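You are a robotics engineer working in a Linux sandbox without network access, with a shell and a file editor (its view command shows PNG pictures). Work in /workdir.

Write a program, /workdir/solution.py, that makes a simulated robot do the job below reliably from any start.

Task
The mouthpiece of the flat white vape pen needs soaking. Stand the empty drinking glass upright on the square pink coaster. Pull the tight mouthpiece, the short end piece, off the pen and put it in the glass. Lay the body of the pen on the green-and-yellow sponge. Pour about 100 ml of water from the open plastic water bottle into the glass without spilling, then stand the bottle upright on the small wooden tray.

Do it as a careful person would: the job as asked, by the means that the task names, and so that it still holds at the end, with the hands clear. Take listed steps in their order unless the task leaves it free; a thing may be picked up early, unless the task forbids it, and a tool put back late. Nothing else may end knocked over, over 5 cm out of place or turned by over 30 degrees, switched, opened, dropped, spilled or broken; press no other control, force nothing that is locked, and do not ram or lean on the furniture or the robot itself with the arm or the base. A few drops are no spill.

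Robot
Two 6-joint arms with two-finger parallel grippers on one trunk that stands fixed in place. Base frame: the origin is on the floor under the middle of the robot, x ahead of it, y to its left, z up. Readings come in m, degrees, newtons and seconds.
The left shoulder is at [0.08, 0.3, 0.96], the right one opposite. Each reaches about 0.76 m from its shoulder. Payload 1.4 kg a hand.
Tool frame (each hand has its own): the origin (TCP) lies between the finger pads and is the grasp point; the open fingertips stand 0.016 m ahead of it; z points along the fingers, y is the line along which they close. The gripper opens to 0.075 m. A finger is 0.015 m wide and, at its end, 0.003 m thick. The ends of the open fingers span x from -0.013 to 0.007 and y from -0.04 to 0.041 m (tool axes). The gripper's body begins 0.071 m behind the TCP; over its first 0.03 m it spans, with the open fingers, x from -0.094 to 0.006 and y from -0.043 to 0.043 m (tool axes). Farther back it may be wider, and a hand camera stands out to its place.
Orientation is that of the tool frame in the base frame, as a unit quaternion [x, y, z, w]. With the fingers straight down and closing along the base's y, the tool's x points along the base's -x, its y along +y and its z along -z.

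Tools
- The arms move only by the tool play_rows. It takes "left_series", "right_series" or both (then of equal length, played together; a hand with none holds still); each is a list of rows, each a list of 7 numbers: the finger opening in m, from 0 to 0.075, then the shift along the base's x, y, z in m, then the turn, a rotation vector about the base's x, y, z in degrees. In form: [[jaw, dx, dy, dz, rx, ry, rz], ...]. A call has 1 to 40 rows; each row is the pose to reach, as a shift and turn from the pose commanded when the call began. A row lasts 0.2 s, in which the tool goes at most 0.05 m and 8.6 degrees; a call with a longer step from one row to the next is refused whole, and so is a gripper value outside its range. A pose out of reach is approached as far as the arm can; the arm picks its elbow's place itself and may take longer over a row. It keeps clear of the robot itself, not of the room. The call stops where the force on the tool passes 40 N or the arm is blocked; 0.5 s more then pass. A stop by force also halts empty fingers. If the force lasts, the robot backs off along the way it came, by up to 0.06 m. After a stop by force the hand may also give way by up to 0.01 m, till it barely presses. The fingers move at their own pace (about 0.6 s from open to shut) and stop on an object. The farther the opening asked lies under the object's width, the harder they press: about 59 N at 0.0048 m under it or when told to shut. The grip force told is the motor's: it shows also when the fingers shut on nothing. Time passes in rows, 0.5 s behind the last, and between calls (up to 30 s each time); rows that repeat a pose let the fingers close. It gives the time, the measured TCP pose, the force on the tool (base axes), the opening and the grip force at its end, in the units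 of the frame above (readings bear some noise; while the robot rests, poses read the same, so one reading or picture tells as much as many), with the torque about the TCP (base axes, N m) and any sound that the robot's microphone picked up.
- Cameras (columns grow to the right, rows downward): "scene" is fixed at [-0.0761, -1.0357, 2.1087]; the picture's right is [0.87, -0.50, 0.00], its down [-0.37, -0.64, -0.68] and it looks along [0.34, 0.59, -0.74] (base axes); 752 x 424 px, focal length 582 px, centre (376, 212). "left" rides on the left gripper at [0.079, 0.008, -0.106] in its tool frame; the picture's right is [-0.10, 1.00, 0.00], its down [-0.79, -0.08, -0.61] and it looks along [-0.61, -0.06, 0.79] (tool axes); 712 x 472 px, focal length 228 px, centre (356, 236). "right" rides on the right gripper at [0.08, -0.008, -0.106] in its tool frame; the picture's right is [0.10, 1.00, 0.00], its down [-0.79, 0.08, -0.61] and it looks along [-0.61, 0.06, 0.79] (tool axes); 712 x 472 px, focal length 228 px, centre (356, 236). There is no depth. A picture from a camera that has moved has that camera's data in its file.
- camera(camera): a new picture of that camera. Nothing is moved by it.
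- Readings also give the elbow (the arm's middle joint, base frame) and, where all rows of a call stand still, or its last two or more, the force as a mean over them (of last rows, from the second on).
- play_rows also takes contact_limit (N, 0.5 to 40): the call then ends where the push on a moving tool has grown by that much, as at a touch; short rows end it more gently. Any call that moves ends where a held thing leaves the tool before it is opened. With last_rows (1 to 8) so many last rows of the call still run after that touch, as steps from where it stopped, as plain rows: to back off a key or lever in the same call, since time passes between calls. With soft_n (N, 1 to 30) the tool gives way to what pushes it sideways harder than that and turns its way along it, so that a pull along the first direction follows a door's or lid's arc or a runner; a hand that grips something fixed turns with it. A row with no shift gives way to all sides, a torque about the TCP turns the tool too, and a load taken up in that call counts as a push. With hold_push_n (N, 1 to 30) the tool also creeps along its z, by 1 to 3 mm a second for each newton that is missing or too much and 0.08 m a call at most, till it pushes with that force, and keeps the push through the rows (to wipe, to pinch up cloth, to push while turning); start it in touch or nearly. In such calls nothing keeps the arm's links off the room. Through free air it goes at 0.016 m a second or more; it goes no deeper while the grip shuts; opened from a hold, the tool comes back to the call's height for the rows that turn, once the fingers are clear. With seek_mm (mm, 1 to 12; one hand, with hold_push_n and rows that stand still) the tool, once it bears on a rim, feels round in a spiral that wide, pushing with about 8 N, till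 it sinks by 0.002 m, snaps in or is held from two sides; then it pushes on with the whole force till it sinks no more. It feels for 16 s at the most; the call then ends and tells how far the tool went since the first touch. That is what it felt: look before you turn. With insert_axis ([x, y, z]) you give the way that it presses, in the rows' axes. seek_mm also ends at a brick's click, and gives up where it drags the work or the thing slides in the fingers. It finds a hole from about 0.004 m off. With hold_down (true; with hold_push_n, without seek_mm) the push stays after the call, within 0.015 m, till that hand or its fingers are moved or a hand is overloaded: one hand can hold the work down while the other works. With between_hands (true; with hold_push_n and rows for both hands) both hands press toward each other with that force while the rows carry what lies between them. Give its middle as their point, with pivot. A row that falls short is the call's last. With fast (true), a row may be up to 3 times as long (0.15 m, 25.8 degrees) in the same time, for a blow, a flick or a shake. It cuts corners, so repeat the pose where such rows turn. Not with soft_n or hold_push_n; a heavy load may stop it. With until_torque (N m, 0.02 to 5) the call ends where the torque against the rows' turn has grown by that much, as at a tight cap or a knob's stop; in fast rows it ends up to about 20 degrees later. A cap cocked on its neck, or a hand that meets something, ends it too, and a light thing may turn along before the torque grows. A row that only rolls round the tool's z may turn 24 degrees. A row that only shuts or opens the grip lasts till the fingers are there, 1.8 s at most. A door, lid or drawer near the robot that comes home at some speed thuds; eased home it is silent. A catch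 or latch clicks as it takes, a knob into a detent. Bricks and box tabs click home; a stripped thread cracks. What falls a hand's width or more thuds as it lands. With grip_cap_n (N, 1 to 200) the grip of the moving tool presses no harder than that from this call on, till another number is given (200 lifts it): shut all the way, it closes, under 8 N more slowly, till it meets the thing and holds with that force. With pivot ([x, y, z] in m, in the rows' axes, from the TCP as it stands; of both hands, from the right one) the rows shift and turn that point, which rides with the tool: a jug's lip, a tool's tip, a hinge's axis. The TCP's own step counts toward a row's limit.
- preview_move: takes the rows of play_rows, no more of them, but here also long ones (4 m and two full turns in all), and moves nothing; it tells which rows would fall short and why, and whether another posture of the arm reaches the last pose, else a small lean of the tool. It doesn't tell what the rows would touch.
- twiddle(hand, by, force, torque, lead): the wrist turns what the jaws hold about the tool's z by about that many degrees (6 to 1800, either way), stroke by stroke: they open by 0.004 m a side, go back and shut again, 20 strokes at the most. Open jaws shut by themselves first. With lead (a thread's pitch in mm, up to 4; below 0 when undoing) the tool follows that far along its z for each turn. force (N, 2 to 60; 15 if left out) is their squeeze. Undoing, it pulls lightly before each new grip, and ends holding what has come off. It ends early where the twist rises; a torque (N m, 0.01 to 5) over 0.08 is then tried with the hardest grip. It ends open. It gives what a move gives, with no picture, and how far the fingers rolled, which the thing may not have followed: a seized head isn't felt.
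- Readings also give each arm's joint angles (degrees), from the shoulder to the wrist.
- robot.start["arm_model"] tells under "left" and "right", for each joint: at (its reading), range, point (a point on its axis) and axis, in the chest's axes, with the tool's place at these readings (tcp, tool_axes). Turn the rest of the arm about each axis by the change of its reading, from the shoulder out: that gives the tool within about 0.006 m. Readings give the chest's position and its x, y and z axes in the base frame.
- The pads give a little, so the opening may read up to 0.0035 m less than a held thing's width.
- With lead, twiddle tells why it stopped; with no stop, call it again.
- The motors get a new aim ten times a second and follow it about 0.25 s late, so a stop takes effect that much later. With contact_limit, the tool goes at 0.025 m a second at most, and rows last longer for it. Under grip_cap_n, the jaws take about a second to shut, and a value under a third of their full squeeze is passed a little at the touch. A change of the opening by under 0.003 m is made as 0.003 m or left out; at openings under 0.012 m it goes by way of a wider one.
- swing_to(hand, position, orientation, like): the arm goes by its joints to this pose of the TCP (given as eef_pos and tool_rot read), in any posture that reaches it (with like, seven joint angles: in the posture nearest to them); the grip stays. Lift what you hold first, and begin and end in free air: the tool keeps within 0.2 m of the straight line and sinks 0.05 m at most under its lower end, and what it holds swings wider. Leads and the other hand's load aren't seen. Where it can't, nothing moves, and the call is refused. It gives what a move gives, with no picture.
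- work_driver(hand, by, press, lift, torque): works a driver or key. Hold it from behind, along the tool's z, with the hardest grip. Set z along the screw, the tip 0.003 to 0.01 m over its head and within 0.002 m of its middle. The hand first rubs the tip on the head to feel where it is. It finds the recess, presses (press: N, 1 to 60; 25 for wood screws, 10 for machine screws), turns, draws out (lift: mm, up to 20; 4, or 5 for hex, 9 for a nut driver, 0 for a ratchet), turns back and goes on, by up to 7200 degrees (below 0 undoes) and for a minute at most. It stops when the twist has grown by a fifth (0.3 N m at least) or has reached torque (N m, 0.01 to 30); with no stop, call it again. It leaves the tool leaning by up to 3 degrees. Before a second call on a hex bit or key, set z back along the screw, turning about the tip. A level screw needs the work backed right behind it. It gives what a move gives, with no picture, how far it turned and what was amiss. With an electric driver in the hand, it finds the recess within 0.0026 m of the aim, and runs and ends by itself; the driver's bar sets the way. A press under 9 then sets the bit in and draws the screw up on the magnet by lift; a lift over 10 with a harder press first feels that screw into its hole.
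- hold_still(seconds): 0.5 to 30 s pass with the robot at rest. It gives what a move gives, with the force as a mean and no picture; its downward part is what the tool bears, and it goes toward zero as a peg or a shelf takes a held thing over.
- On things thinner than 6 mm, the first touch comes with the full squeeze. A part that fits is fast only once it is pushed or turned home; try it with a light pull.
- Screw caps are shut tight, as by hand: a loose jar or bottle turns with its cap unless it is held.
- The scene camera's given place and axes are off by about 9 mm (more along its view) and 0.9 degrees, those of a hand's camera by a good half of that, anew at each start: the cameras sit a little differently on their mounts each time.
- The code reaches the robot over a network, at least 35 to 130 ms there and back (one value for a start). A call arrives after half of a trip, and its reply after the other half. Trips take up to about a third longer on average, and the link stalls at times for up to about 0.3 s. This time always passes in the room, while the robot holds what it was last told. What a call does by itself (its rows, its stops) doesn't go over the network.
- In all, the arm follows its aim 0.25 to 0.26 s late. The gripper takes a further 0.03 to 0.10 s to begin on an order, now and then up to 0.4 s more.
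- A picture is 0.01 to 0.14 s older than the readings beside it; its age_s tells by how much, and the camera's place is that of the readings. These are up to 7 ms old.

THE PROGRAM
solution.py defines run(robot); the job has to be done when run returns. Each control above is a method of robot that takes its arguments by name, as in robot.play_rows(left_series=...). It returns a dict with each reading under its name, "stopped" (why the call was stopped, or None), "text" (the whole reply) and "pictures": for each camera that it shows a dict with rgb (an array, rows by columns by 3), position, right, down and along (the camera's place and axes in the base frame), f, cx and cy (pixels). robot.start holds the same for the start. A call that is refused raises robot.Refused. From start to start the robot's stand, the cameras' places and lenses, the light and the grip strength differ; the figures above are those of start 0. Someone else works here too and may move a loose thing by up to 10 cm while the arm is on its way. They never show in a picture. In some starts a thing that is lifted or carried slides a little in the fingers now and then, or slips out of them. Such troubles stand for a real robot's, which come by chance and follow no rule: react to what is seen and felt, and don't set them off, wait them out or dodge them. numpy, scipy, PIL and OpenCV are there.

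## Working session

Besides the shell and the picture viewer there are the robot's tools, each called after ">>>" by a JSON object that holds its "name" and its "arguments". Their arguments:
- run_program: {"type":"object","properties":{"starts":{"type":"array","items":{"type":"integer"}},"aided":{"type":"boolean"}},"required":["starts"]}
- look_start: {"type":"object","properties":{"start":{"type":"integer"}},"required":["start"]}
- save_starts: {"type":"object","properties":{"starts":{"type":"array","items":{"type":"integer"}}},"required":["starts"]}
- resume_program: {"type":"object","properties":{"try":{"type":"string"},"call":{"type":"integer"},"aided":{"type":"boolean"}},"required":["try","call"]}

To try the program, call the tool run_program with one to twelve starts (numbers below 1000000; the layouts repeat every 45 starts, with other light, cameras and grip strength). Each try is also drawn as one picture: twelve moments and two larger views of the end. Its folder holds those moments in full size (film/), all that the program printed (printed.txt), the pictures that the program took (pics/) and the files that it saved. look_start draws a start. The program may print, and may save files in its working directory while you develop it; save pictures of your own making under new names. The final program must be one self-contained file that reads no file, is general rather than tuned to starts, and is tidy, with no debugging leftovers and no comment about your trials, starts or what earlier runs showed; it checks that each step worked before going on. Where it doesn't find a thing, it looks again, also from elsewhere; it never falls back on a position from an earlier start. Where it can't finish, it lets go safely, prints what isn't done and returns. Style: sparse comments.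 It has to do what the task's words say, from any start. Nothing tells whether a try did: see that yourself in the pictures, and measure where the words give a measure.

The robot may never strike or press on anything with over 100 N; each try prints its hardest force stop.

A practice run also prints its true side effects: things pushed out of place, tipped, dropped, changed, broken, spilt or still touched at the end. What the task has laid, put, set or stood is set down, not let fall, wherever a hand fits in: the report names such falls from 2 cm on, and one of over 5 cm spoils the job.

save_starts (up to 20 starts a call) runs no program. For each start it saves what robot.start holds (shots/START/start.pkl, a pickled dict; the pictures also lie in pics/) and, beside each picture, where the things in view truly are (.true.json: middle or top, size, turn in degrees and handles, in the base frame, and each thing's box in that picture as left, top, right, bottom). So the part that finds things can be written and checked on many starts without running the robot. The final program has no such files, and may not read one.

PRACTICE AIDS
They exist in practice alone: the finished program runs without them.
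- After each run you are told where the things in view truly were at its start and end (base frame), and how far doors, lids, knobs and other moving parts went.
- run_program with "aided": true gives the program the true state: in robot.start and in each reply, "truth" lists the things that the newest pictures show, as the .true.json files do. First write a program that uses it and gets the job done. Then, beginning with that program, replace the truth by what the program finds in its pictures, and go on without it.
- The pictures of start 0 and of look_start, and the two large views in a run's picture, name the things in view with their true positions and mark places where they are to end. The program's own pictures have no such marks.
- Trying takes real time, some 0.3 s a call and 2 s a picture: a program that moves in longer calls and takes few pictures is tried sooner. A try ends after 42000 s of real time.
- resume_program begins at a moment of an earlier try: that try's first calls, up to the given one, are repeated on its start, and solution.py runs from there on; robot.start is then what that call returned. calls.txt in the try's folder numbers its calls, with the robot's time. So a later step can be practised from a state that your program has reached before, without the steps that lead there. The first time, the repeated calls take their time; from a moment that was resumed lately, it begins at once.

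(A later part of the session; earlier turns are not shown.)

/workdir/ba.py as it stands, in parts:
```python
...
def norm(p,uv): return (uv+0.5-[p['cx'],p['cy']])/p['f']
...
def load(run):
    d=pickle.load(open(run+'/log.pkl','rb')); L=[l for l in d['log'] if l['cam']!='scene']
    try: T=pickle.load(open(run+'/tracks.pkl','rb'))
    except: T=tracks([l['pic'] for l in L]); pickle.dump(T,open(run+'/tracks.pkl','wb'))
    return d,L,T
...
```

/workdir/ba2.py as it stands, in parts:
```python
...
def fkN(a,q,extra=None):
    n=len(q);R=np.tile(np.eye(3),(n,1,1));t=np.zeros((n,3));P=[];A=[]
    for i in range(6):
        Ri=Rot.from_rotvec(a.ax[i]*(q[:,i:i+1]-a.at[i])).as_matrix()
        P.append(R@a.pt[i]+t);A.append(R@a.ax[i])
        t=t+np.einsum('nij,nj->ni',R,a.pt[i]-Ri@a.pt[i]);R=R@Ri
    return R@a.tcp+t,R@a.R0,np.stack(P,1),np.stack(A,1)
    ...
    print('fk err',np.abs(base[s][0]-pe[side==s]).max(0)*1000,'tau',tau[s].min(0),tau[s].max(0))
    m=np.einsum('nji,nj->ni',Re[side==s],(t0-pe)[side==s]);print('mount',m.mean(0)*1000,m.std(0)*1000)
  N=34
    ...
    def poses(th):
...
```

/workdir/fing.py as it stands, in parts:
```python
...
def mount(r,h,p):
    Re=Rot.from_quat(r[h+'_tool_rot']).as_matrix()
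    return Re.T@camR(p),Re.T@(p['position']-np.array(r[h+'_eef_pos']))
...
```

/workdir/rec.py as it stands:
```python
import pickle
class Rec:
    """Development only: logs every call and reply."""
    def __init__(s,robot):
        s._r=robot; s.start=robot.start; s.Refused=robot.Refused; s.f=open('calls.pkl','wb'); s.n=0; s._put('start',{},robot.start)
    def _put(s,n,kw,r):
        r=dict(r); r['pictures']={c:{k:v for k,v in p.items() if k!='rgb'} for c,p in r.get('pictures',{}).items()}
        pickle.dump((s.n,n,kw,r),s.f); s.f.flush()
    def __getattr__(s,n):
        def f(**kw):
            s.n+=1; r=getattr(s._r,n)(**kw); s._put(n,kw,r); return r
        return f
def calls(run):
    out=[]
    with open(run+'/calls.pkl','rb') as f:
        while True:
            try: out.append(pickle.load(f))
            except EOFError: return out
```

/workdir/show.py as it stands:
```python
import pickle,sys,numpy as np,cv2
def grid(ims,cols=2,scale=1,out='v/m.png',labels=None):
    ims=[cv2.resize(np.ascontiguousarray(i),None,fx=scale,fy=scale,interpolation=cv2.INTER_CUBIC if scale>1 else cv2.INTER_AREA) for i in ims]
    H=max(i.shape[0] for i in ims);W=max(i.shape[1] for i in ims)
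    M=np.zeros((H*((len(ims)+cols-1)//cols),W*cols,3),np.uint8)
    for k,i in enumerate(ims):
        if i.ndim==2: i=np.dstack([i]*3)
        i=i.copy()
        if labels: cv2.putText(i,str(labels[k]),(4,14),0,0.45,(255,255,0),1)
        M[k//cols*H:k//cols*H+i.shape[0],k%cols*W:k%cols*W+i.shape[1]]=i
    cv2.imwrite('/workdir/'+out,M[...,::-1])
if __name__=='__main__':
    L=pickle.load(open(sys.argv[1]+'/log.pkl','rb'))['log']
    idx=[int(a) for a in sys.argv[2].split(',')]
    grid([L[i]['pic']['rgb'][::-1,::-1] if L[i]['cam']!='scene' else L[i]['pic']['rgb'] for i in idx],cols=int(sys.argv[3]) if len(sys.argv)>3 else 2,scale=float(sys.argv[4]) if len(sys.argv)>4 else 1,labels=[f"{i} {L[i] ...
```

View /workdir/v/m.png

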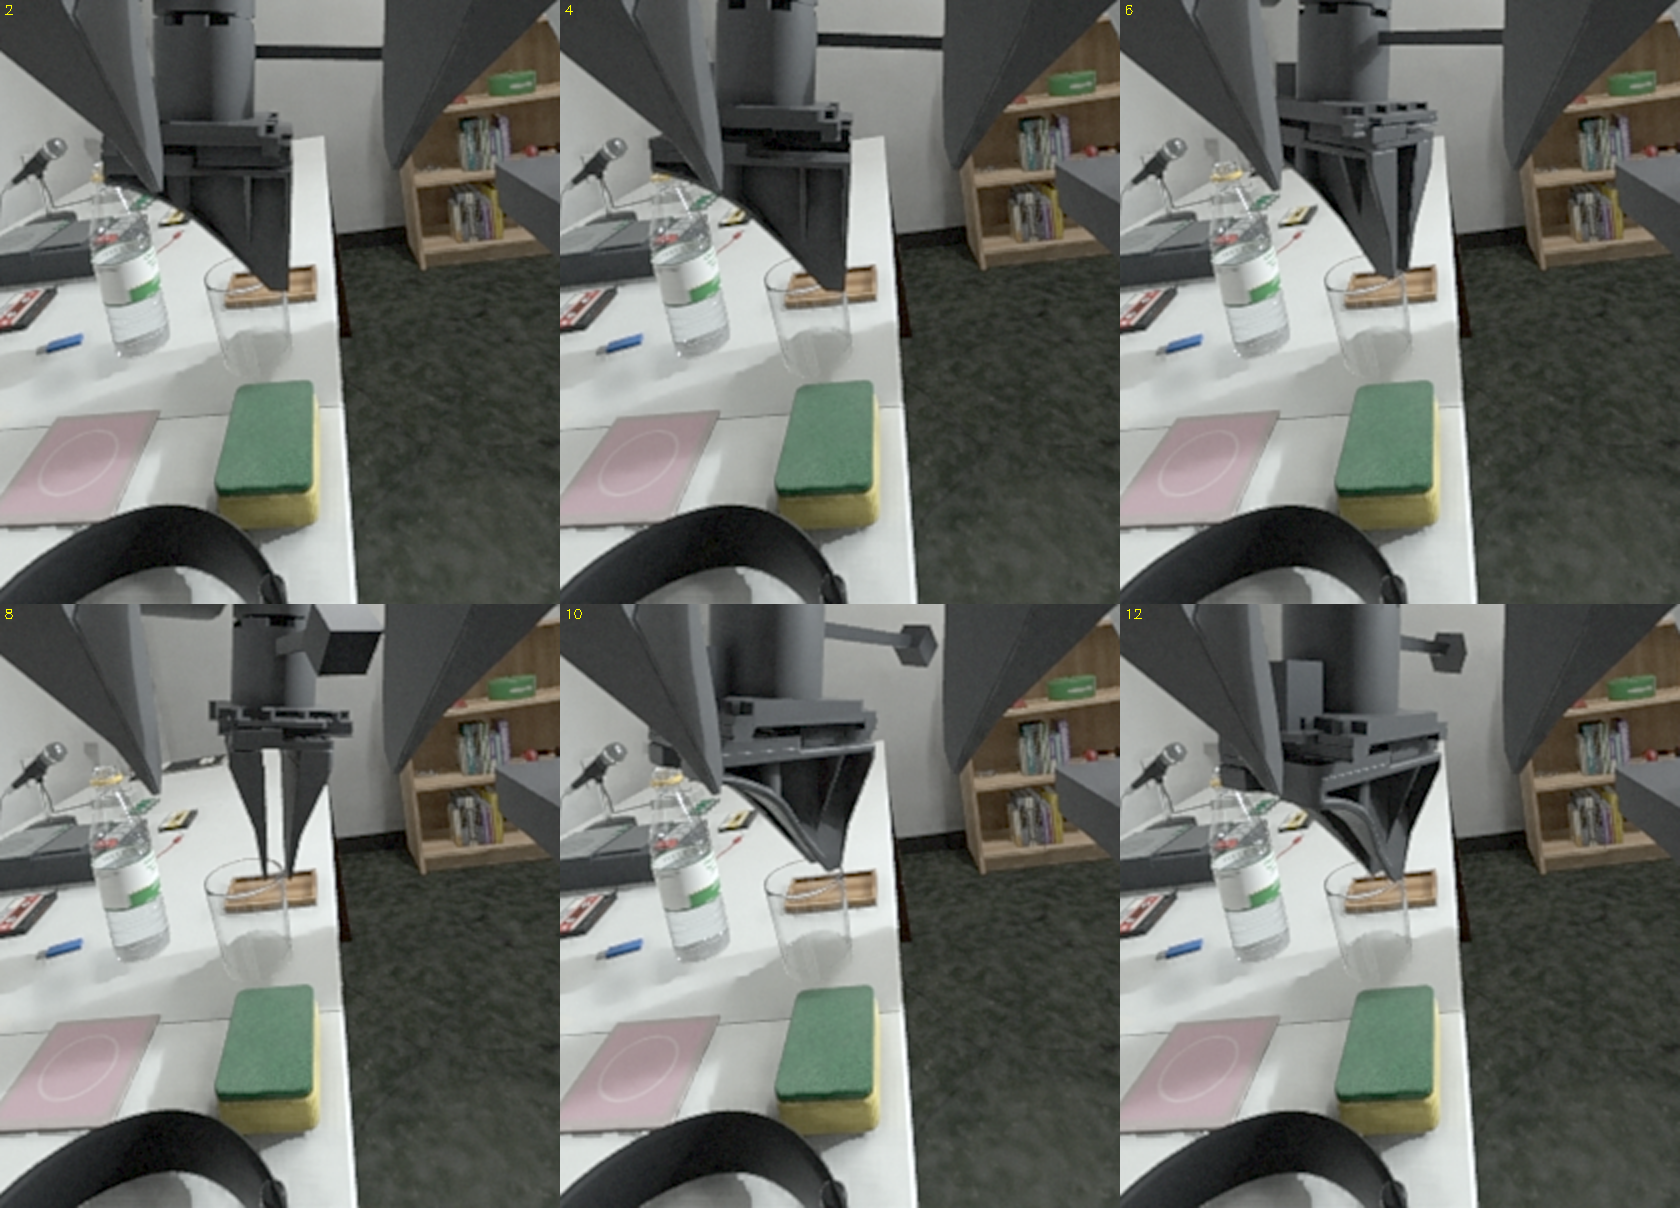

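```bash
cd /workdir
cat > p1_core.py <<'E'
"""Soak the vape pen's mouthpiece: glass on the coaster, mouthpiece in the glass, pen on the sponge, pour, bottle on the tray."""
import itertools

import cv2
import numpy as np
from scipy import ndimage, sparse
from scipy.spatial.transform import Rotation

X, Y, Z = np.eye(3)
OPEN = 0.075
TIP = 0.016
# Outline of the +y finger in tool axes, y counted from its pad: front edge, tip, back edge.
FINGER = np.array([[6, 21, -46.5], [6, 5.9, -11.7], [6, 1.8, 12.2], [5, 0.8, 16.4],
                   [1, 0, 17], [-7, 0, 15], [-28, 0, -11]]) / 1000
JOINTS = [0, 1, 3, 4, 5, 6]
FRICTION_LAG = np.radians([0.25, 0.4, 0.45, 0.35, 0.25, 0.3])


class Failed(Exception):
    """A step can't be finished."""


# ---------------------------------------------------------------- geometry

def unit(v):
    return v / np.linalg.norm(v, axis=-1, keepdims=True)


def turn(axis, degrees):
    return Rotation.from_rotvec(np.radians(degrees) * np.asarray(axis, float)).as_matrix()


def rotvec(R):
    return Rotation.from_matrix(R).as_rotvec()


def heading(v):
    return np.degrees(np.arctan2(v[1], v[0]))


def level(degrees):
    return turn(Z, degrees)[:, 0]


def wrap(degrees, period=360):
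    return (degrees + period / 2) % period - period / 2


def facing(yaw, pitch, roll=0):
    """Tool axes: pitch 0 points the fingers down, pitch 90 level along yaw."""
    return turn(Z, yaw) @ turn(Y, 180 - pitch) @ turn(Z, roll)


def pose(position, axes=np.eye(3)):
    T = np.eye(4)
    T[:3, :3], T[:3, 3] = axes, position
    return T


def shifted(T, by):
    return pose(T[:3, 3] + by, T[:3, :3])


def apply(T, points):
    return np.asarray(points) @ T[:3, :3].T + T[:3, 3]


def blend(A, B, share):
    R = Rotation.from_rotvec(share * rotvec(B[:3, :3] @ A[:3, :3].T)).as_matrix()
    return pose(A[:3, 3] + share * (B[:3, 3] - A[:3, 3]), R @ A[:3, :3])


def gap(A, B):
    """Distance (m) and angle (degrees) between two poses."""
    return np.linalg.norm(A[:3, 3] - B[:3, 3]), np.degrees(np.linalg.norm(rotvec(A[:3, :3] @ B[:3, :3].T)))


inv = np.linalg.inv


# ---------------------------------------------------------------- arms

class Arm:
    """One arm. 'Told' poses are those of the readings; all other poses are true ones, after calibration."""

    def __init__(self, name, start):
        model, chest = start['arm_model'][name], np.array(start['chest position'])
        self.name = name
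        self.side = 1 if name == 'left' else -1
        self.home = np.radians(model['at'])[JOINTS]
        self.range = np.radians(model['range'])[JOINTS]
        self.points = np.array(model['point'])[JOINTS] + chest
        self.axes = unit(np.array(model['axis'])[JOINTS])
        self.tool = pose(chest + model['tcp'], Rotation.from_matrix(np.transpose(model['tool_axes'])).as_matrix())
        self.offset = np.zeros(6)
        self.read(start)
        self.command = self.told
        self.jaw = OPEN
        self.mount = inv(self.told) @ camera_pose(start['pictures'][name])

    def read(self, reply):
        name = self.name
        self.told = pose(reply[name + '_eef_pos'], Rotation.from_quat(reply[name + '_tool_rot']).as_matrix())
        self.q = self.solve(self.told, np.radians(reply[name + '_joint angles'])[JOINTS])[0]
        self.opening = reply[name + '_opening']
        self.force = np.array(reply.get(name + '_mean force', reply[name + '_ft_force']))

    def chain(self, q):
        """Tool pose, and each joint's point and axis."""
        T, points, axes = np.eye(4), [], []
        for R, point, axis in zip(Rotation.from_rotvec(self.axes * (q - self.home)[:, None]).as_matrix(),
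                                  self.points, self.axes):
            points.append(apply(T, point))
            axes.append(T[:3, :3] @ axis)
            T = T @ pose(point - R @ point, R)
        return T @ self.tool, np.array(points), np.array(axes)

    def solve(self, T, q, offset=0, margin=-0.05):
        """Joint readings for a pose, and whether they reach it."""
        for _ in range(60):
            now, points, axes = self.chain(q + offset)
            miss = np.r_[T[:3, 3] - now[:3, 3], 0.2 * rotvec(T[:3, :3] @ now[:3, :3].T)]
            if np.linalg.norm(miss) < 2e-5:
                return q, True
            J = np.vstack([np.cross(axes, now[:3, 3] - points).T, 0.2 * axes.T])
            step = J.T @ np.linalg.solve(J @ J.T + 5e-5 * np.eye(6), miss)
            q = np.clip(q + step * min(1, 0.3 / np.abs(step).max()), self.range[:, 0] + margin, self.range[:, 1] - margin)
        return q, False

    def slack(self, *poses):
        """Degrees that the joints keep from their limits (and the elbow from being straight) over these poses."""
        q, least = self.home, np.inf
        for T in poses:
            q, reached = self.solve(T, q, self.offset)
            if not reached:
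                return -1
            least = min(least, (q - self.range[:, 0]).min(), (self.range[:, 1] - q).min(), q[2] - np.radians(22))
        return np.degrees(least)

    def bearing(self, point):
        return heading(point - self.points[0])

    @property
    def pose(self):
        return self.chain(self.q + self.offset)[0]


def camera_pose(picture):
    axes = np.transpose([picture['right'], picture['down'], picture['along']])
    return pose(picture['position'], Rotation.from_matrix(axes).as_matrix())
E
python3 -c "
import p1_core as c, kin, numpy as np
print(np.abs(c.facing(20,30,10)-kin.ori(20,30,10)).max())
import pickle
d=pickle.load(open('shots/0/start.pkl','rb')); a=c.Arm('right',d)
for r in(.55,.58,.6,.61,.615): 
  T=c.pose([.06+r,-.3,.8],c.facing(0,30)); print(r,np.degrees(a.solve(T,a.home)[0]).round(),a.slack(T))
"
```

```text
0.0
0.55 [-0. 53. 71. 26. 90. -0.] 48.92036629759876
0.58 [-0. 61. 55. 33. 90. -0.] 33.10494766906554
0.6 [-0. 69. 40. 41. 90. -0.] 17.968596269379315
0.61 [-0. 76. 27. 47. 90. -0.] 5.149277341726999
0.615 [-0. 82. 14. 54. 90. -0.] -1
```

```bash
cd /workdir; cat > p2_rig.py <<'E'


class Rig:
    """Moves the arms through true poses and takes pictures."""

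    def __init__(self, robot):
        self.robot = robot
        self.left, self.right = Arm('left', robot.start), Arm('right', robot.start)
        self.arms = (self.left, self.right)
        self.time = robot.start['time_s']

    def play(self, commands, **options):
        """Send told poses, a list for each arm; gives why the robot stopped early, if it did."""
        count = max(map(len, commands.values()))
        for first in range(0, count, 40):
            series, last = {}, {}
            for arm, poses in commands.items():
                poses = (poses + poses[-1:] * count)[first:min(count, first + 40)]
                series[arm.name + '_series'] = [
                    [float(arm.jaw), *(T[:3, 3] - arm.command[:3, 3]).tolist(),
                     *np.degrees(rotvec(T[:3, :3] @ arm.command[:3, :3].T)).tolist()] for T in poses]
                last[arm] = poses[-1]
            reply = self.robot.play_rows(**series, **options)
            self.note(reply)
            for arm in commands:
                arm.command = arm.told if reply['stopped'] else last[arm]
            if reply['stopped']:
                return reply['stopped']
        return None

    def note(self, reply):
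        self.time = reply['time_s']
        for arm in self.arms:
            arm.read(reply)

    def move(self, routes, speed=0.15, spin=30, **options):
        """Lead each arm through its poses along straight lines (speed in m/s, spin in degrees/s)."""
        commands = {}
        for arm, route in routes.items():
            q, path, start = arm.q, [], arm.pose
            for goal in route if isinstance(route, list) else [route]:
                far, angle = gap(start, goal)
                rows = int(max(far / (0.2 * speed), angle / (0.2 * spin))) + 1
                for row in range(1, rows + 1):
                    q = arm.solve(blend(start, goal, row / rows), q, arm.offset, margin=0.01)[0]
                    path.append(q)
                start = goal
            lead = arm.solve(arm.command, arm.q)[0] - arm.q
            commands[arm] = [arm.chain(q + lead)[0] for q in path]
        return self.play(commands, **options)
E
cat p1_core.py p2_rig.py > main.py
cat > solution.py <<'E'
import sys; sys.path.insert(0,'/workdir')
from main import *
from rec import Rec
np.set_printoptions(precision=2,suppress=True,linewidth=170)
def run(robot):
    robot=Rec(robot); g=Rig(robot); rng=np.random.default_rng(0); f=open('out.txt','w')
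    def err(T): return [1000*gap(a.pose,T[a])[0] for a in g.arms]
    for mode in['inc','inc+flip','dither','dither2','again']:
      E=[]
      for k in range(7):
        T={a:pose([rng.uniform(.42,.55),a.side*rng.uniform(.2,.35),rng.uniform(1.02,1.06)],facing(0,rng.uniform(45,60))) for a in g.arms}
        g.move(T); e=[err(T)]
        for it in range(3):
            C={}
            for a in g.arms:
                qg=a.solve(T[a],a.q)[0]; qc=a.solve(a.command,a.q)[0]; d=qg-a.q
                if mode=='inc': C[a]=[a.chain(qc+d)[0]]
                if mode=='inc+flip':
                    want=np.where(np.abs(d)>np.radians(.1),qg+np.sign(d)*np.maximum(FRICTION_LAG,(qc-a.q)*np.sign(d)*.9),qc)
                    C[a]=[a.chain(want)[0]]
                if mode.startswith('dither'):
                    if it==0: a.c=qg
                    else: a.c=a.c+d*0.7
                    amp=[2.6,-2.4,2.2,-2,1.8,-1.6,1.4,-1.2,1,-.8,0] if mode=='dither' else np.repeat([2.2,-2,1.8,-1.6,1.4,-1.2,1,-.8,0],2)
                    C[a]=[a.chain(a.c+x*FRICTION_LAG)[0] for x in amp]
                if mode=='again':
                    if it==0: a.c=qg
                    else: a.c=a.c+d*0.8
                    C[a]=[shifted(a.chain(a.c)[0],np.array([-.5,0.3,1])*x) for x in[.015,.02,.015,.01,.006,.003,.001,0]]
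            g.play(C); e.append(err(T))
        E+=list(np.transpose(e))
      print(mode,'mean',np.mean(E,0),'max',np.max(E,0))
E
```

```text
(no output)
```

>>> {"name": "run_program", "arguments": {"starts": [2]}}

```text
start 2: the program ran to its end; ended at 278 s after 140 calls; force stops 0; side effects: none; picture: runs/008_start2/film.png
truly, at the start (base frame, m): drinking glass middle [0.48, -0.17, 0.796], turned -90.0 degrees; coaster middle [0.61, -0.05, 0.752], turned -90.0 degrees; vape pen middle [0.459, 0.332, 0.756], turned 68.0 degrees; vape mouthpiece middle [0.509, 0.312, 0.756], turned 68.0 degrees; sponge middle [0.45, -0.04, 0.766]; water bottle middle [0.62, -0.21, 0.856], turned -90.0 degrees; wooden tray middle [0.48, -0.3, 0.756], turned 0.0 degrees; end of the coiled cable middle [0.396, 0.418, 0.756], turned -79.0 degrees; studio headphones middle [0.482, 0.145, 0.792], turned -66.0 degrees; headphone cable middle [0.393, 0.35, 0.655]; B5 piano key middle [0.655, 0.356, 0.792], turned to -0.0 degrees (shut 0.0, open 3.0); C6 piano key middle [0.664, 0.335, 0.792], turned to -0.0 degrees (shut 0.0, open 3.0); A5 piano key middle [0.656, 0.381, 0.792], turned to -0.0 degrees (shut 0.0, open 3.0); G5 piano key middle [0.657, 0.407, 0.792], turned to -0.0 degrees (shut 0.0, open 3.0); F5 piano key middle [0.657, 0.432, 0.792], turned to -0.0 degrees (shut 0.0, open 3.0); A sharp 5 piano key middle [0.692, 0.366, 0.798], turned to -0.0 degrees (shut 0.0, open 3.0)
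truly, at the end (base frame, m): drinking glass middle [0.48, -0.17, 0.796], turned -90.0 degrees; coaster middle [0.61, -0.05, 0.752], turned -90.0 degrees; vape pen middle [0.459, 0.332, 0.756], turned 68.0 degrees; vape mouthpiece middle [0.509, 0.312, 0.756], turned 68.0 degrees; sponge middle [0.45, -0.04, 0.766]; water bottle middle [0.62, -0.21, 0.856], turned -90.0 degrees; wooden tray middle [0.48, -0.3, 0.756], turned 0.0 degrees; studio headphones middle [0.482, 0.145, 0.792], turned -66.0 degrees; end of the coiled cable middle [0.396, 0.418, 0.756], turned -79.0 degrees; B5 piano key middle [0.655, 0.356, 0.792], turned to -0.0 degrees (shut 0.0, open 3.0); C6 piano key middle [0.664, 0.335, 0.792], turned to -0.0 degrees (shut 0.0, open 3.0); A5 piano key middle [0.656, 0.381, 0.792], turned to -0.0 degrees (shut 0.0, open 3.0); F5 piano key middle [0.657, 0.432, 0.792], turned to -0.0 degrees (shut 0.0, open 3.0); patch lead plug middle [0.697, -0.302, 0.755], turned -171.0 degrees; E5 piano key middle [0.659, 0.451, 0.792], turned to -0.0 degrees (shut 0.0, open 3.0); coiled headphone cable middle [0.684, 0.325, 0.758]
truly, parts that move: B5 piano key turns from 0 (shut) to 3 (open) degrees: -0 at the start, -0 to -0 on the way, -0 at the end; C6 piano key turns from 0 (shut) to 3 (open) degrees: -0 at the start, -0 to -0 on the way, -0 at the end; A5 piano key turns from 0 (shut) to 3 (open) degrees: -0 at the start, -0 to -0 on the way, -0 at the end; G5 piano key turns from 0 (shut) to 3 (open) degrees: -0 at the start, -0 to -0 on the way, -0 at the end; F5 piano key turns from 0 (shut) to 3 (open) degrees: -0 at the start, -0 to -0 on the way, -0 at the end; A sharp 5 piano key turns from 0 (shut) to 3 (open) degrees: -0 at the start, -0 to -0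 on the way, -0 at the end; G sharp 5 piano key turns from 0 (shut) to 3 (open) degrees: -0 at the start, -0 to -0 on the way, -0 at the end; E5 piano key turns from 0 (shut) to 3 (open) degrees: -0 at the start, -0 to -0 on the way, -0 at the end
inc mean [4.4  1.2  1.42 1.21] max [9.21 2.01 2.36 2.32]
inc+flip mean [4.63 1.71 1.82 1.43] max [12.57  2.97  3.78  3.13]
dither mean [3.87 1.8  1.54 2.02] max [6.17 3.63 2.75 3.98]
dither2 mean [4.07 1.61 1.37 1.73] max [7.86 3.27 3.07 2.93]
again mean [6.61 5.58 1.43 0.82] max [13.34  6.79  3.05  1.52]
```

```bash
cd /workdir; cat >> p2_rig.py <<'E'

    def settle(self, arm, goal, within=0.0012, **options):
        """Move, then correct for what the soft joints leave."""
        for _ in range(5):
            stop = self.move({arm: goal}, **options)
            goal = goal[-1] if isinstance(goal, list) else goal
            if stop or gap(arm.pose, goal)[0] < within:
                return stop
        return None

    def grip(self, arm, jaw, force=200):
        arm.jaw = jaw
        self.play({arm: [arm.command] * 3}, grip_cap_n=force)

    def look(self, arm):
        return View(arm, self.robot.camera(camera=arm.name)['pictures'][arm.name])
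E
cat > p3_calib.py <<'E'


# ---------------------------------------------------------------- pictures

def finger_outline(side, opening):
    return (FINGER + [0, opening / 2, 0]) * [1, side, 1]


class View:
    """A hand camera's picture together with the arm's state."""

    def __init__(self, arm, picture):
        self.arm, self.q, self.opening = arm, arm.q, arm.opening
        self.rgb = picture['rgb']
        self.f, self.centre = picture['f'], np.array([picture['cx'], picture['cy']]) - 0.5
        self.locate()

    def locate(self):
        self.tool = self.arm.chain(self.q + self.arm.offset)[0]
        self.camera = self.tool @ self.arm.mount
        hidden = np.zeros(self.rgb.shape[:2], np.uint8)
        body = list(itertools.product((-0.09, 0.007), (-0.05, 0.05), (-0.061, -0.09)))
        motor = list(itertools.product((-0.07, -0.02), (-0.033, 0.033), (-0.07, -0.16)))
        for part in [body, motor] + [np.vstack([finger_outline(side, self.opening), [
                (x, side * (self.opening / 2 + y), -0.065) for x in (-0.09, 0.007) for y in (0, 0.027)]]) for side in (1, -1)]:
            corners = self.project(apply(self.tool, part))
            cv2.fillConvexPoly(hidden, cv2.convexHull(np.round(corners).astype(np.int32)), 1)
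        self.free = 1 - cv2.dilate(hidden, np.ones((5, 5), np.uint8))
        self.free[:2] = self.free[-2:] = self.free[:, :2] = self.free[:, -2:] = 0

    def project(self, points):
        local = (points - self.camera[:3, 3]) @ self.camera[:3, :3]
        depth = local[..., 2:]
        return np.where(depth > 0.005, local[..., :2] / np.maximum(depth, 0.005) * self.f + self.centre, -1e4)

    def rays(self, pixels):
        flat = (np.asarray(pixels) - self.centre) / self.f
        return unit(np.concatenate([flat, np.ones_like(flat[..., :1])], -1)) @ self.camera[:3, :3].T


def sample(image, pixels):
    """Bilinear lookup; zero outside the picture."""
    return ndimage.map_coordinates(image, [pixels[..., 1], pixels[..., 0]], output=np.float32, order=1)


def along(line, count):
    """Evenly spread points on each piece of a polyline, with their directions."""
    line = np.asarray(line, float)
    share = (np.arange(count) + 0.5)[:, None, None] / count
    step = np.diff(line, axis=0)
    return (line[:-1] + share * step).reshape(-1, 3), np.tile(unit(step), (count, 1))


def climb(score, start, steps, rounds=5):
    """Grid search that narrows round the best; score takes rows of parameters."""
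    best, steps = np.array(start, float), np.array(steps, float)
    grid = np.array(list(itertools.product(*[range(-2, 3) if step else [0] for step in steps])))
    grid = grid[np.argsort(np.abs(grid).sum(1), kind='stable')]
    for _ in range(rounds):
        trials = best + grid * steps
        scores = score(trials)
        best, steps = trials[scores.argmax()], steps / 2
    return best, scores.max()


# ---------------------------------------------------------------- calibration

def fit_mount(arm, views):
    """Shift the camera on its mount until the open fingers appear where they are seen."""
    shade = np.median([np.log(view.rgb.mean(2) + 8.0) for view in views], axis=0)
    shade = cv2.GaussianBlur(shade.astype(np.float32), (0, 0), 0.8)
    view = views[0]
    points, normals = [], []
    for side in (1, -1):
        spots, directions = along(finger_outline(side, view.opening), 6)
        a, b = (view.project(apply(view.tool, p)) for p in (spots, spots + 0.001 * directions))
        points.append(spots)
        normals.append(side * unit(b - a)[:, ::-1] * [1, -1])
    points, normals = np.vstack(points), np.vstack(normals)

    def score(shifts, reach):
        pixels = view.project(apply(view.tool, points - shifts[:, None]))
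        return np.tanh(sample(shade, pixels + reach * normals) - sample(shade, pixels - reach * normals)).mean(1)

    grid = np.array(list(itertools.product(np.arange(-0.018, 0.0181, 0.002), repeat=3)))
    rough = grid[score(grid, 3).argmax()]
    shift, quality = climb(lambda shifts: score(shifts, 1.2), rough, [0.0015] * 3)
    if quality > 0.15:
        arm.mount = shifted(arm.mount, shift)
    return quality > 0.15


def feature_tracks(views):
    """Spots seen in several pictures: for each sighting its view, its track and its pixel."""
    sift = cv2.SIFT_create(1500, contrastThreshold=0.02, enable_precise_upscale=True)
    features = []
    for view in views:
        grey = np.uint8(255 * (view.rgb.mean(2) / 255) ** 0.7)
        keys, codes = sift.detectAndCompute(grey, cv2.erode(view.free, np.ones((15, 15), np.uint8)))
        features.append((np.array([key.pt for key in keys]), np.sqrt(codes / codes.sum(1, keepdims=True))))
    first = np.cumsum([0] + [len(pixels) for pixels, _ in features])
    links = []
    for i, j in itertools.combinations(range(len(views)), 2):
        alike = features[i][1] @ features[j][1].T
        a, b = np.arange(len(alike)), alike.argmax(1)
        best, mutual = alike[a, b], alike.argmax(0)[b] == a
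        alike[a, b] = 0
        keep = mutual & (1 - best < 0.56 * (1 - alike.max(1)))
        a, b = a[keep], b[keep]
        if len(a) < 20:
            continue
        flat = [(features[k][0][n] - views[k].centre) / views[k].f for k, n in ((i, a), (j, b))]
        agree = cv2.findEssentialMat(*flat, np.eye(3), cv2.USAC_MAGSAC, 0.999, 1.5 / views[i].f)[1]
        if agree is not None and agree.sum() >= 20:
            links.append(np.c_[first[i] + a, first[j] + b][agree.ravel() > 0])
    if not links:
        raise Failed('the pictures share no features to calibrate on')
    links = np.vstack(links)
    graph = sparse.coo_matrix((np.ones(len(links)), links.T), shape=(first[-1], first[-1]))
    track = sparse.csgraph.connected_components(graph, directed=False)[1]
    seen_in = np.repeat(np.arange(len(views)), np.diff(first))
    sightings = np.bincount(track)
    distinct = np.bincount(np.unique(np.c_[track, seen_in], axis=0)[:, 0])
    keep = ((sightings >= 3) & (sightings == distinct))[track]
    return seen_in[keep], np.unique(track[keep], return_inverse=True)[1], np.vstack([p for p, _ in features])[keep]


def block_rows(blocks, column, width):
    """Sparse matrix with one block in each row of blocks."""
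    return sparse.bsr_matrix((blocks, column, np.arange(len(blocks) + 1)),
                             shape=(len(blocks) * blocks.shape[1], width * blocks.shape[2])).tocsr()


def calibrate(arms, views):
    """Bundle adjustment for the joints' zero offsets and the cameras' mounts; gives the room's points and the error."""
    mount_spread = [0.0005 if fit_mount(arm, [v for v in views if v.arm is arm]) else 0.005 for arm in arms]
    for view in views:
        view.locate()
    seen_in, track, pixels = feature_tracks(views)
    f, count = views[0].f, track.max() + 1
    flat = (pixels - views[0].centre) / f
    mounts = [arm.mount for arm in arms]
    # Unknowns: for each arm six offsets and its mount's turn and shift; for each picture the joints' play.
    spread = np.concatenate([[0.05] * 6 + [0.007] * 3 + [s] * 3 for s in mount_spread] + [[0.002] * 6 * len(views)])
    guess, points = np.zeros(len(spread)), None
    for tolerance in (40, 30, 20, 10, 5, 3, 2, 1.5, 1, 1, 0.7, 0.7, 0.7, 0.7):
        cameras, effect = np.zeros((len(views), 4, 4)), np.zeros((len(views), 6, len(guess)))
        for k, view in enumerate(views):
            n = arms.index(view.arm)
            own, play = 12 * n, 12 * len(arms) + 6 * k
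            view.arm.offset = guess[own:own + 6].copy()
            view.arm.mount = pose(guess[own + 9:own + 12], Rotation.from_rotvec(guess[own + 6:own + 9]).as_matrix()) @ mounts[n]
            tool, pivots, axes = view.arm.chain(view.q + view.arm.offset + guess[play:play + 6])
            cameras[k] = tool @ view.arm.mount
            pivots, axes = np.vstack([pivots, [tool[:3, 3]] * 3]), np.vstack([axes, tool[:3, :3].T])
            effect[k, :, own:own + 9] = np.c_[axes, np.cross(axes, cameras[k, :3, 3] - pivots)].T
            effect[k, 3:, own + 9:own + 12] = tool[:3, :3]
            effect[k, :, play:play + 6] = effect[k, :, own:own + 6]
        R, eye = cameras[seen_in, :3, :3], cameras[seen_in, :3, 3]
        if points is None:
            rays = unit(np.einsum('nij,nj->ni', R, np.c_[flat, np.ones(len(flat))]))
            points = np.array([ndimage.mean(c, track, range(count)) for c in (eye + 0.5 * rays).T]).T
        offsets = points[track] - eye
        local = np.einsum('nji,nj->ni', R, offsets)
        depth = np.maximum(local[:, 2:], 0.03)
        miss = f * (local[:, :2] / depth - flat)
        error = np.linalg.norm(miss, axis=1)
        weight = 2 * (local[:, 2] > 0.05) / np.hypot(1, error / tolerance) * np.where(error > 6 * tolerance, 0.05, 1)
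        slope = np.concatenate([np.tile(np.eye(2), (len(flat), 1, 1)), -(local[:, :2] / depth)[..., None]], 2)
        by_point = (f * weight / depth[:, 0])[:, None, None] * slope @ R.transpose(0, 2, 1)
        Jc = block_rows(np.concatenate([np.cross(by_point, offsets[:, None]), -by_point], 2), seen_in, len(views))
        Jp = block_rows(by_point, track, count)
        normal = np.tile(100 * np.eye(3), (count, 1, 1))
        np.add.at(normal, track, by_point.transpose(0, 2, 1) @ by_point)
        loose, link = block_rows(inv(normal), np.arange(count), count), Jc.T @ Jp
        miss, effect = (miss * weight[:, None]).ravel(), effect.reshape(-1, len(guess))
        step = -np.linalg.solve(effect.T @ (Jc.T @ Jc - link @ loose @ link.T).toarray() @ effect + np.diag(spread ** -2),
                                effect.T @ (Jc.T @ miss - link @ (loose @ (Jp.T @ miss))) + guess / spread ** 2)
        points = points - (loose @ (Jp.T @ miss + link.T @ (effect @ step))).reshape(-1, 3)
        guess += step
    for view, camera in zip(views, cameras):
        view.locate()
        view.camera = camera
    return points[ndimage.maximum(error, track, range(count)) < 1], np.median(error)
E
cat > build.sh <<'E'
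cd /workdir; cat p[0-9]_*.py > main.py
E
sh build.sh
cat > off.py <<'E'
# offline helpers: rebuild views from a run
import main as m, numpy as np, pickle, cv2, rec, copy
np.set_printoptions(precision=2,suppress=True,linewidth=170)
def views_from_log(run,start):
    d=pickle.load(open(run+'/log.pkl','rb')); st=pickle.load(open(f'shots/{start}/start.pkl','rb'))
    arms=(m.Arm('left',st),m.Arm('right',st)); V=[]
    for l in d['log']:
        if l['cam']=='scene':continue
        a=arms[l['cam']=='right']; a.read(l['r']); V.append(m.View(a,l['pic']))
    return arms,V,d
def views_from_run(run):
    C=rec.calls(run); st=C[0][3]; arms=(m.Arm('left',st),m.Arm('right',st)); V=[]
    for n,name,kw,r in C[1:]:
        if 'left_eef_pos' in r:
            for a in arms:a.read(r)
            t=r['time_s']
        if name=='camera' and kw['camera']!='scene':
            c=kw['camera'];p=dict(r['pictures'][c]);p['rgb']=cv2.imread(f'{run}/pics/{n:03d}_{c}.png')[...,::-1].copy()
            v=m.View(arms[c=='right'],p); v.n=n; v.truth=r.get('truth'); v.t=locals().get('t',0); V.append(v)
    return arms,V,C
E
cat > t1.py <<'E'
from off import *; import time
from show import grid
ims=[]
for run,s in(('runs/005_start3',3),('runs/005_start2',2)):
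  for sel in(slice(0,48),slice(0,16),slice(16,32),slice(32,48)):
    arms,V,d=views_from_log(run,s); V=V[sel]; t=time.time(); M0=[a.mount for a in arms]
    P,e=m.calibrate(arms,V)
    k=(np.abs(P[:,2]-0.75)<0.02)&(P[:,0]<0.95); h,b=np.histogram(P[k,2],np.arange(.73,.77,.001))
    print(run,len(P),round(e,2),round(time.time()-t,1),'table',round(b[np.convolve(h,[1,1,1],'same').argmax()]+.0005,4))
    for a,M in zip(arms,M0):
        T=a.chain(a.solve(m.pose([.55,a.side*.2,.78],m.facing(0,30)),a.home)[0]+a.offset)[0]
        print('   ',np.degrees(a.offset),np.degrees(m.rotvec(a.mount[:3,:3]@M[:3,:3].T)),1000*(a.mount@m.inv(M))[:3,3],'tcp',1000*(T[:3,3]-[.55,a.side*.2,.78]))
  for v in V[:2]:
    im=v.rgb.copy(); im[v.free==0]=im[v.free==0]*0.7+[0,0,60]; im=cv2.resize(im,None,fx=2,fy=2)
    for sd in(1,-1): cv2.polylines(im,[np.int32(16*(2*v.project(m.apply(v.tool,m.finger_outline(sd,v.opening)))+.5))],False,(255,0,0),1,cv2.LINE_AA,4)
    ims.append(im[360:,320:1120])
grid(ims)
E
python3 t1.py
```

```text
runs/005_start3 1225 0.31 15.5 table 0.7455
    [ 1.92  0.65 -0.52 -5.82 -1.63 -0.55] [ 0.02 -0.07  0.  ] [ 3.59  1.98 -5.08] tcp [ 18.76 -26.69   6.23]
    [-1.67  0.61 -0.15 -0.72  1.74 -2.72] [ 0.22  0.34 -0.03] [ 3.02 -5.59 -9.89] tcp [  5.33 -21.03  -2.94]
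runs/005_start3 245 0.22 3.0 table 0.7435
    [ 1.96  0.43 -0.38 -5.66 -1.49 -0.4 ] [ 0.12 -0.07  0.  ] [ 4.34  1.48 -2.36] tcp [ 17.99 -26.55   7.16]
    [-1.72  0.46 -0.14 -0.46  1.73 -2.79] [ 0.16  0.36 -0.03] [ 3.67 -4.15 -9.32] tcp [  4.77 -21.62  -2.11]
runs/005_start3 185 0.22 3.1 table 0.7505
    [ 2.35  0.29 -0.52 -5.47 -1.55 -0.05] [-0.26 -0.19  0.55] [-0.59  5.04 -3.26] tcp [ 17.62 -30.53   8.82]
    [-1.99  0.71 -0.38 -0.6   1.52 -2.77] [ 0.25  0.25 -0.03] [  3.36  -5.82 -12.56] tcp [  6.33 -23.05  -2.82]
runs/005_start3 259 0.24 2.6 table 0.7455
    [ 1.57  0.66 -0.07 -6.17 -1.24 -0.88] [ 0.22 -0.21  0.01] [ 3.73  0.83 -5.58] tcp [ 18.36 -21.85   4.35]
    [-1.61  0.64  0.07 -0.87  1.64 -2.67] [ 0.23  0.2  -0.02] [ 5.1  -5.75 -9.32] tcp [  4.29 -20.3   -4.15]
runs/005_start2 1093 0.34 17.3 table 0.7465
    [-1.78  0.63  0.86  5.74 -0.95 -2.13] [0.25 0.25 0.05] [ 1.84 -0.98  3.03] tcp [-28.27  20.09 -15.95]
    [ 2.01  0.48  0.27  0.72 -0.51 -4.  ] [-0.69  0.34 -0.09] [-10.12   2.75   2.  ] tcp [-9.87 13.91 -6.3 ]
runs/005_start2 186 0.26 2.6 table 0.7465
    [-2.41  1.47  1.11  4.6  -0.95 -2.47] [0.3  0.41 0.06] [ 2.62 -2.99 -2.84] tcp [-27.27  25.41 -22.64]
    [ 2.04  0.78 -0.14  0.88 -0.59 -3.99] [-0.66  0.37 -0.09] [-9.1   2.48  1.45] tcp [-9.04 14.64 -7.02]
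runs/005_start2 113 0.26 2.4 table 0.7515
    [ 0.01 -0.6  -0.95 -0.75 -1.17  0.78] [ 0.01  0.02 -0.02] [ -2.18 -14.78  14.56] tcp [ 9.89 -6.43 11.03]
    [-3.7   0.62  0.39  0.78 -0.69 -4.01] [-0.57  0.26 -0.1 ] [-10.27   3.77   3.34] tcp [ -2.5  -34.08  -8.24]
runs/005_start2 159 0.31 2.8 table 0.7505
    [ 0.41 -2.69  3.02  6.86 -0.3  -3.34] [ 0.4   1.15 -0.21] [-11.83  -5.9   -6.87] tcp [-39.     7.11  -0.84]
    [-1.66  0.12  1.02  0.87 -0.55 -3.98] [-0.47  0.22 -0.09] [-9.63  2.51  1.95] tcp [ -7.84 -17.67  -7.27]
```

View /workdir/v/m.png

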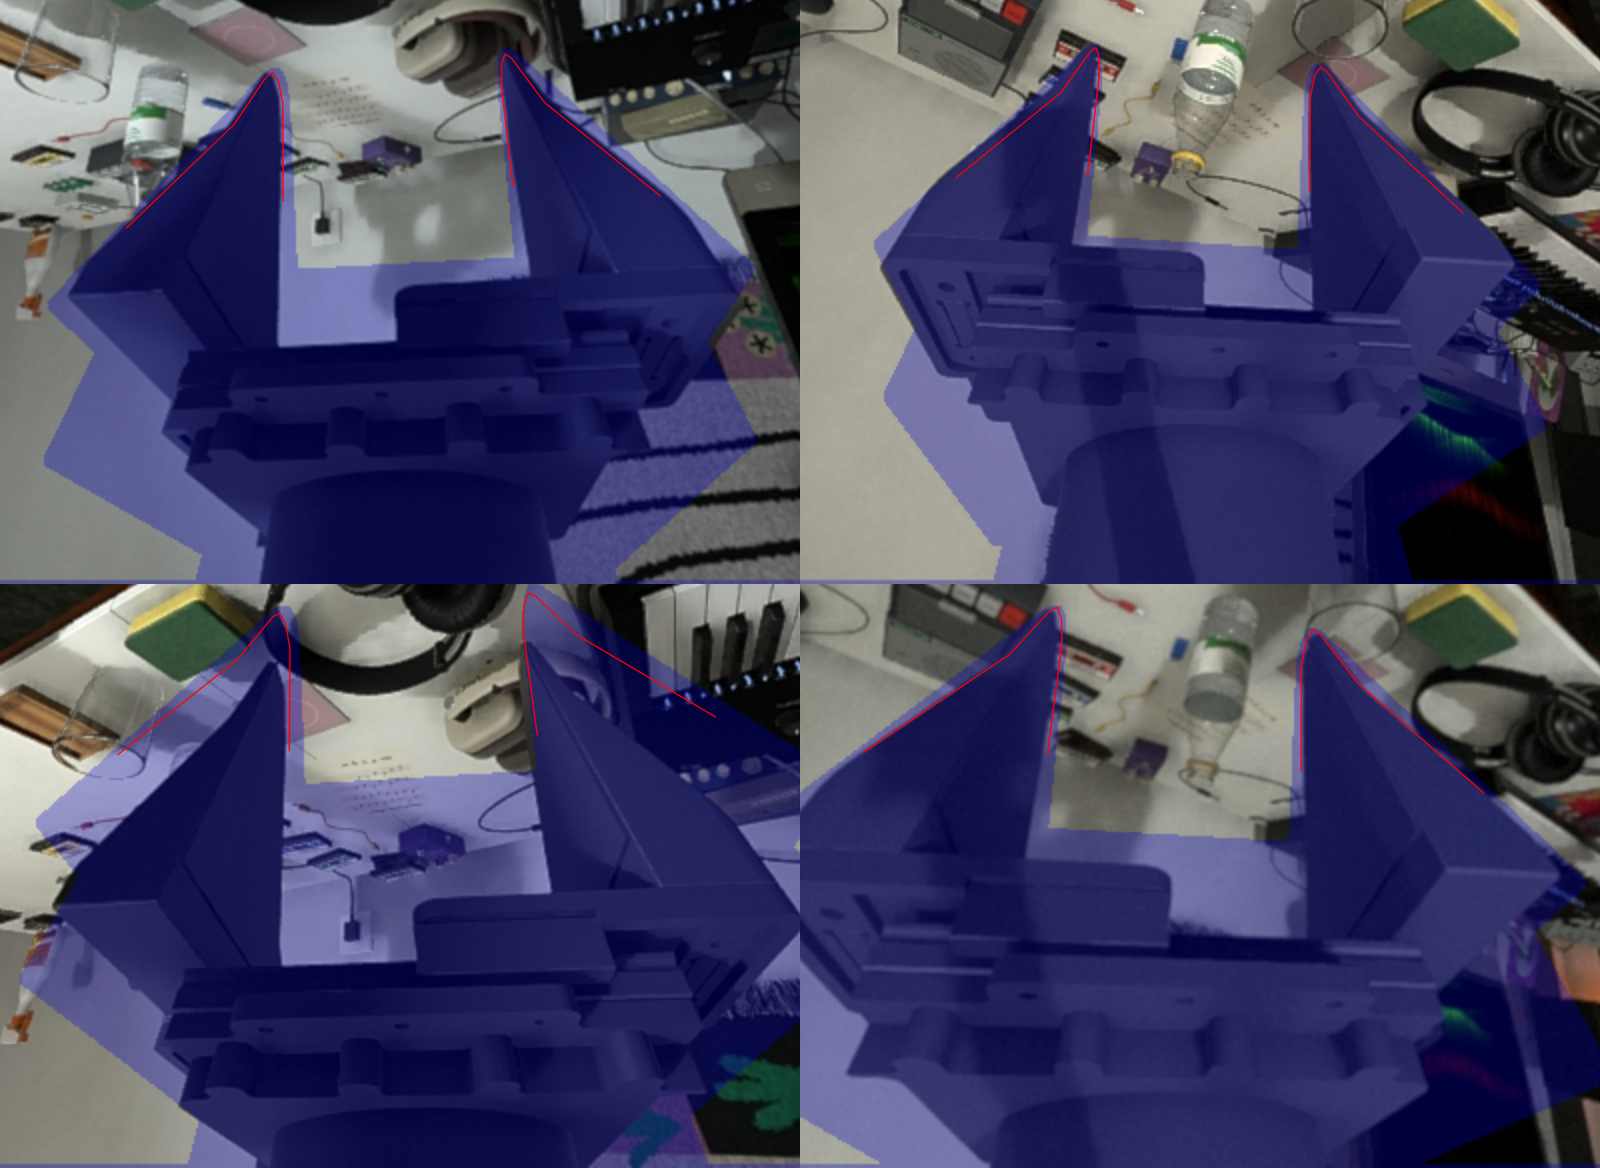

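```bash
cd /workdir; cat > t2.py <<'E'
from off import *
from scipy.optimize import minimize
import itertools
S=[]
for s in range(60):
    st=pickle.load(open(f'shots/{s}/start.pkl','rb'))
    for h in('left','right'):
        a=m.Arm(h,st); v=m.View(a,st['pictures'][h]); v.shade=cv2.GaussianBlur(np.log(v.rgb.mean(2)+8).astype(np.float32),(0,0),.8); v.rgb=None; v.free=None; S.append(v)
def score(v,F,par,reach):
    m.FINGER=F; P=[];N=[]
    for side in(1,-1):
        sp,d=m.along(m.finger_outline(side,v.opening),6)
        a,b=(v.project(m.apply(v.tool,p)) for p in(sp,sp+.001*d)); P.append(sp);N.append(side*m.unit(b-a)[:,::-1]*[1,-1])
    P=np.vstack(P);N=np.vstack(N)
    par=np.atleast_2d(par)
    if par.shape[1]==6: Q=P[None]-np.cross(par[:,None,3:],P[None])-par[:,None,:3]
    else: Q=P-par[:,None]
    px=v.project(m.apply(v.tool,Q))
    return np.tanh(m.sample(v.shade,px+reach*N)-m.sample(v.shade,px-reach*N)).mean(1)
F=m.FINGER.copy()
grid=np.array(list(itertools.product(np.arange(-0.016,0.0161,0.002),repeat=3)))
for v in S:
    r=grid[score(v,F,grid,3).argmax()]; v.sh,v.qual=m.climb(lambda p:score(v,F,p,1.2),r,[.0015]*3)
for it in range(3):
    G=[v for v in S if v.qual>0.3]; sh=np.array([v.sh for v in G])*1000
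    print(len(G),np.mean([v.qual for v in G]),'left',np.median([v.sh for v in G if v.arm.name=='left'],0)*1000,'right',np.median([v.sh for v in G if v.arm.name=='right'],0)*1000,'std',sh.std(0),np.abs(sh).max(0))
    for k,ax in[(0,[1]),(1,[1,2]),(2,[1]),(3,[1,2]),(4,[0,2]),(5,[0,2]),(6,[0])]:
        def sc(T):
            o=[]
            for t in T:
                F2=F.copy();F2[k,ax]=t;o.append(np.mean([score(v,F2,v.sh,1.2)[0] for v in G[::2]])-300*((t-F[k,ax])**2).sum())
            return np.array(o)
        F[k,ax]=m.climb(sc,F[k,ax],[.0005]*len(ax),2)[0]
    for v in S: v.sh,v.qual=m.climb(lambda p:score(v,F,p,1.2),v.sh,[.001]*3)
    print((F*1000).round(1).tolist())
E
time python3 t2.py
```

```text
7 0.32712075 left [  3.28   4.66 -12.78] right nan std [ 7.86 10.06 10.41] [12.56 17.22 21.06]
[[6.0, 20.2, -46.5], [6.0, 6.4, -10.2], [6.0, 3.0, 12.2], [5.0, 0.8, 15.1], [2.5, 0.0, 17.0], [-7.0, 0.0, 16.5], [-28.0, 0.0, -11.0]]
12 0.35041782 left [  0.06   8.91 -14.83] right nan std [7.94 9.74 8.39] [13.09 17.28 21.03]
[[6.0, 20.8, -46.5], [6.0, 6.4, -9.7], [6.0, 2.8, 12.2], [5.0, 1.0, 14.6], [3.8, 0.0, 16.0], [-7.5, 0.0, 15.8], [-28.8, 0.0, -11.0]]
20 0.34140724 left [ -0.17  10.98 -14.47] right [-8.67  9.92 -9.31] std [8.65 8.17 7.68] [15.47 17.34 22.31]
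[[6.0, 20.8, -46.5], [6.0, 6.4, -9.9], [6.0, 2.5, 12.2], [5.0, 0.8, 14.4], [4.0, 0.0, 15.8], [-7.0, 0.0, 15.8], [-28.5, 0.0, -11.0]]
numpy/_core/fromnumeric.py:3860: RuntimeWarning: Mean of empty slice.
  return _methods._mean(a, axis=axis, dtype=dtype,
numpy/_core/_methods.py:144: RuntimeWarning: invalid value encountered in scalar divide
  ret = ret.dtype.type(ret / rcount)

real	0m10.789s
user	0m8.556s
sys	0m1.004s
```

```bash
cd /workdir; sed -i 's/\[:, ::-1\] \* \[1, -1\])/[:, ::-1] * [-1, 1])/' p3_calib.py; sed -i 's/\[:,::-1\]\*\[1,-1\]/[:,::-1]*[-1,1]/' t2.py; sh build.sh; time python3 t2.py
```

```text
105 0.4593013 left [-0.56  1.06  2.47] right [-2.75 -0.23  2.55] std [5.33 3.7  6.24] [16.06  8.56 19.66]
[[6.0, 20.8, -46.5], [6.0, 6.4, -12.2], [6.0, 2.0, 12.2], [5.0, 0.6, 15.6], [2.5, 0.0, 17.0], [-7.2, 0.0, 16.0], [-28.5, 0.0, -11.0]]
107 0.47330323 left [-0.63  0.91  2.06] right [-2.81 -0.23  2.5 ] std [5.26 3.68 6.15] [16.56  8.56 20.34]
[[6.0, 20.8, -46.5], [6.0, 6.4, -12.2], [6.0, 2.0, 12.2], [5.0, 1.0, 15.6], [3.5, 0.0, 16.5], [-6.8, 0.0, 16.5], [-28.8, 0.0, -11.0]]
106 0.47892675 left [-0.48  0.98  2.22] right [-2.78 -0.2   2.56] std [5.3  3.69 6.18] [16.69  8.56 20.41]
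[[6.0, 20.5, -46.5], [6.0, 6.2, -11.2], [6.0, 2.0, 12.2], [5.0, 0.8, 15.6], [3.5, 0.0, 16.2], [-6.0, 0.0, 17.0], [-29.0, 0.0, -11.0]]
real	0m14.419s
user	0m13.273s
sys	0m0.742s
```

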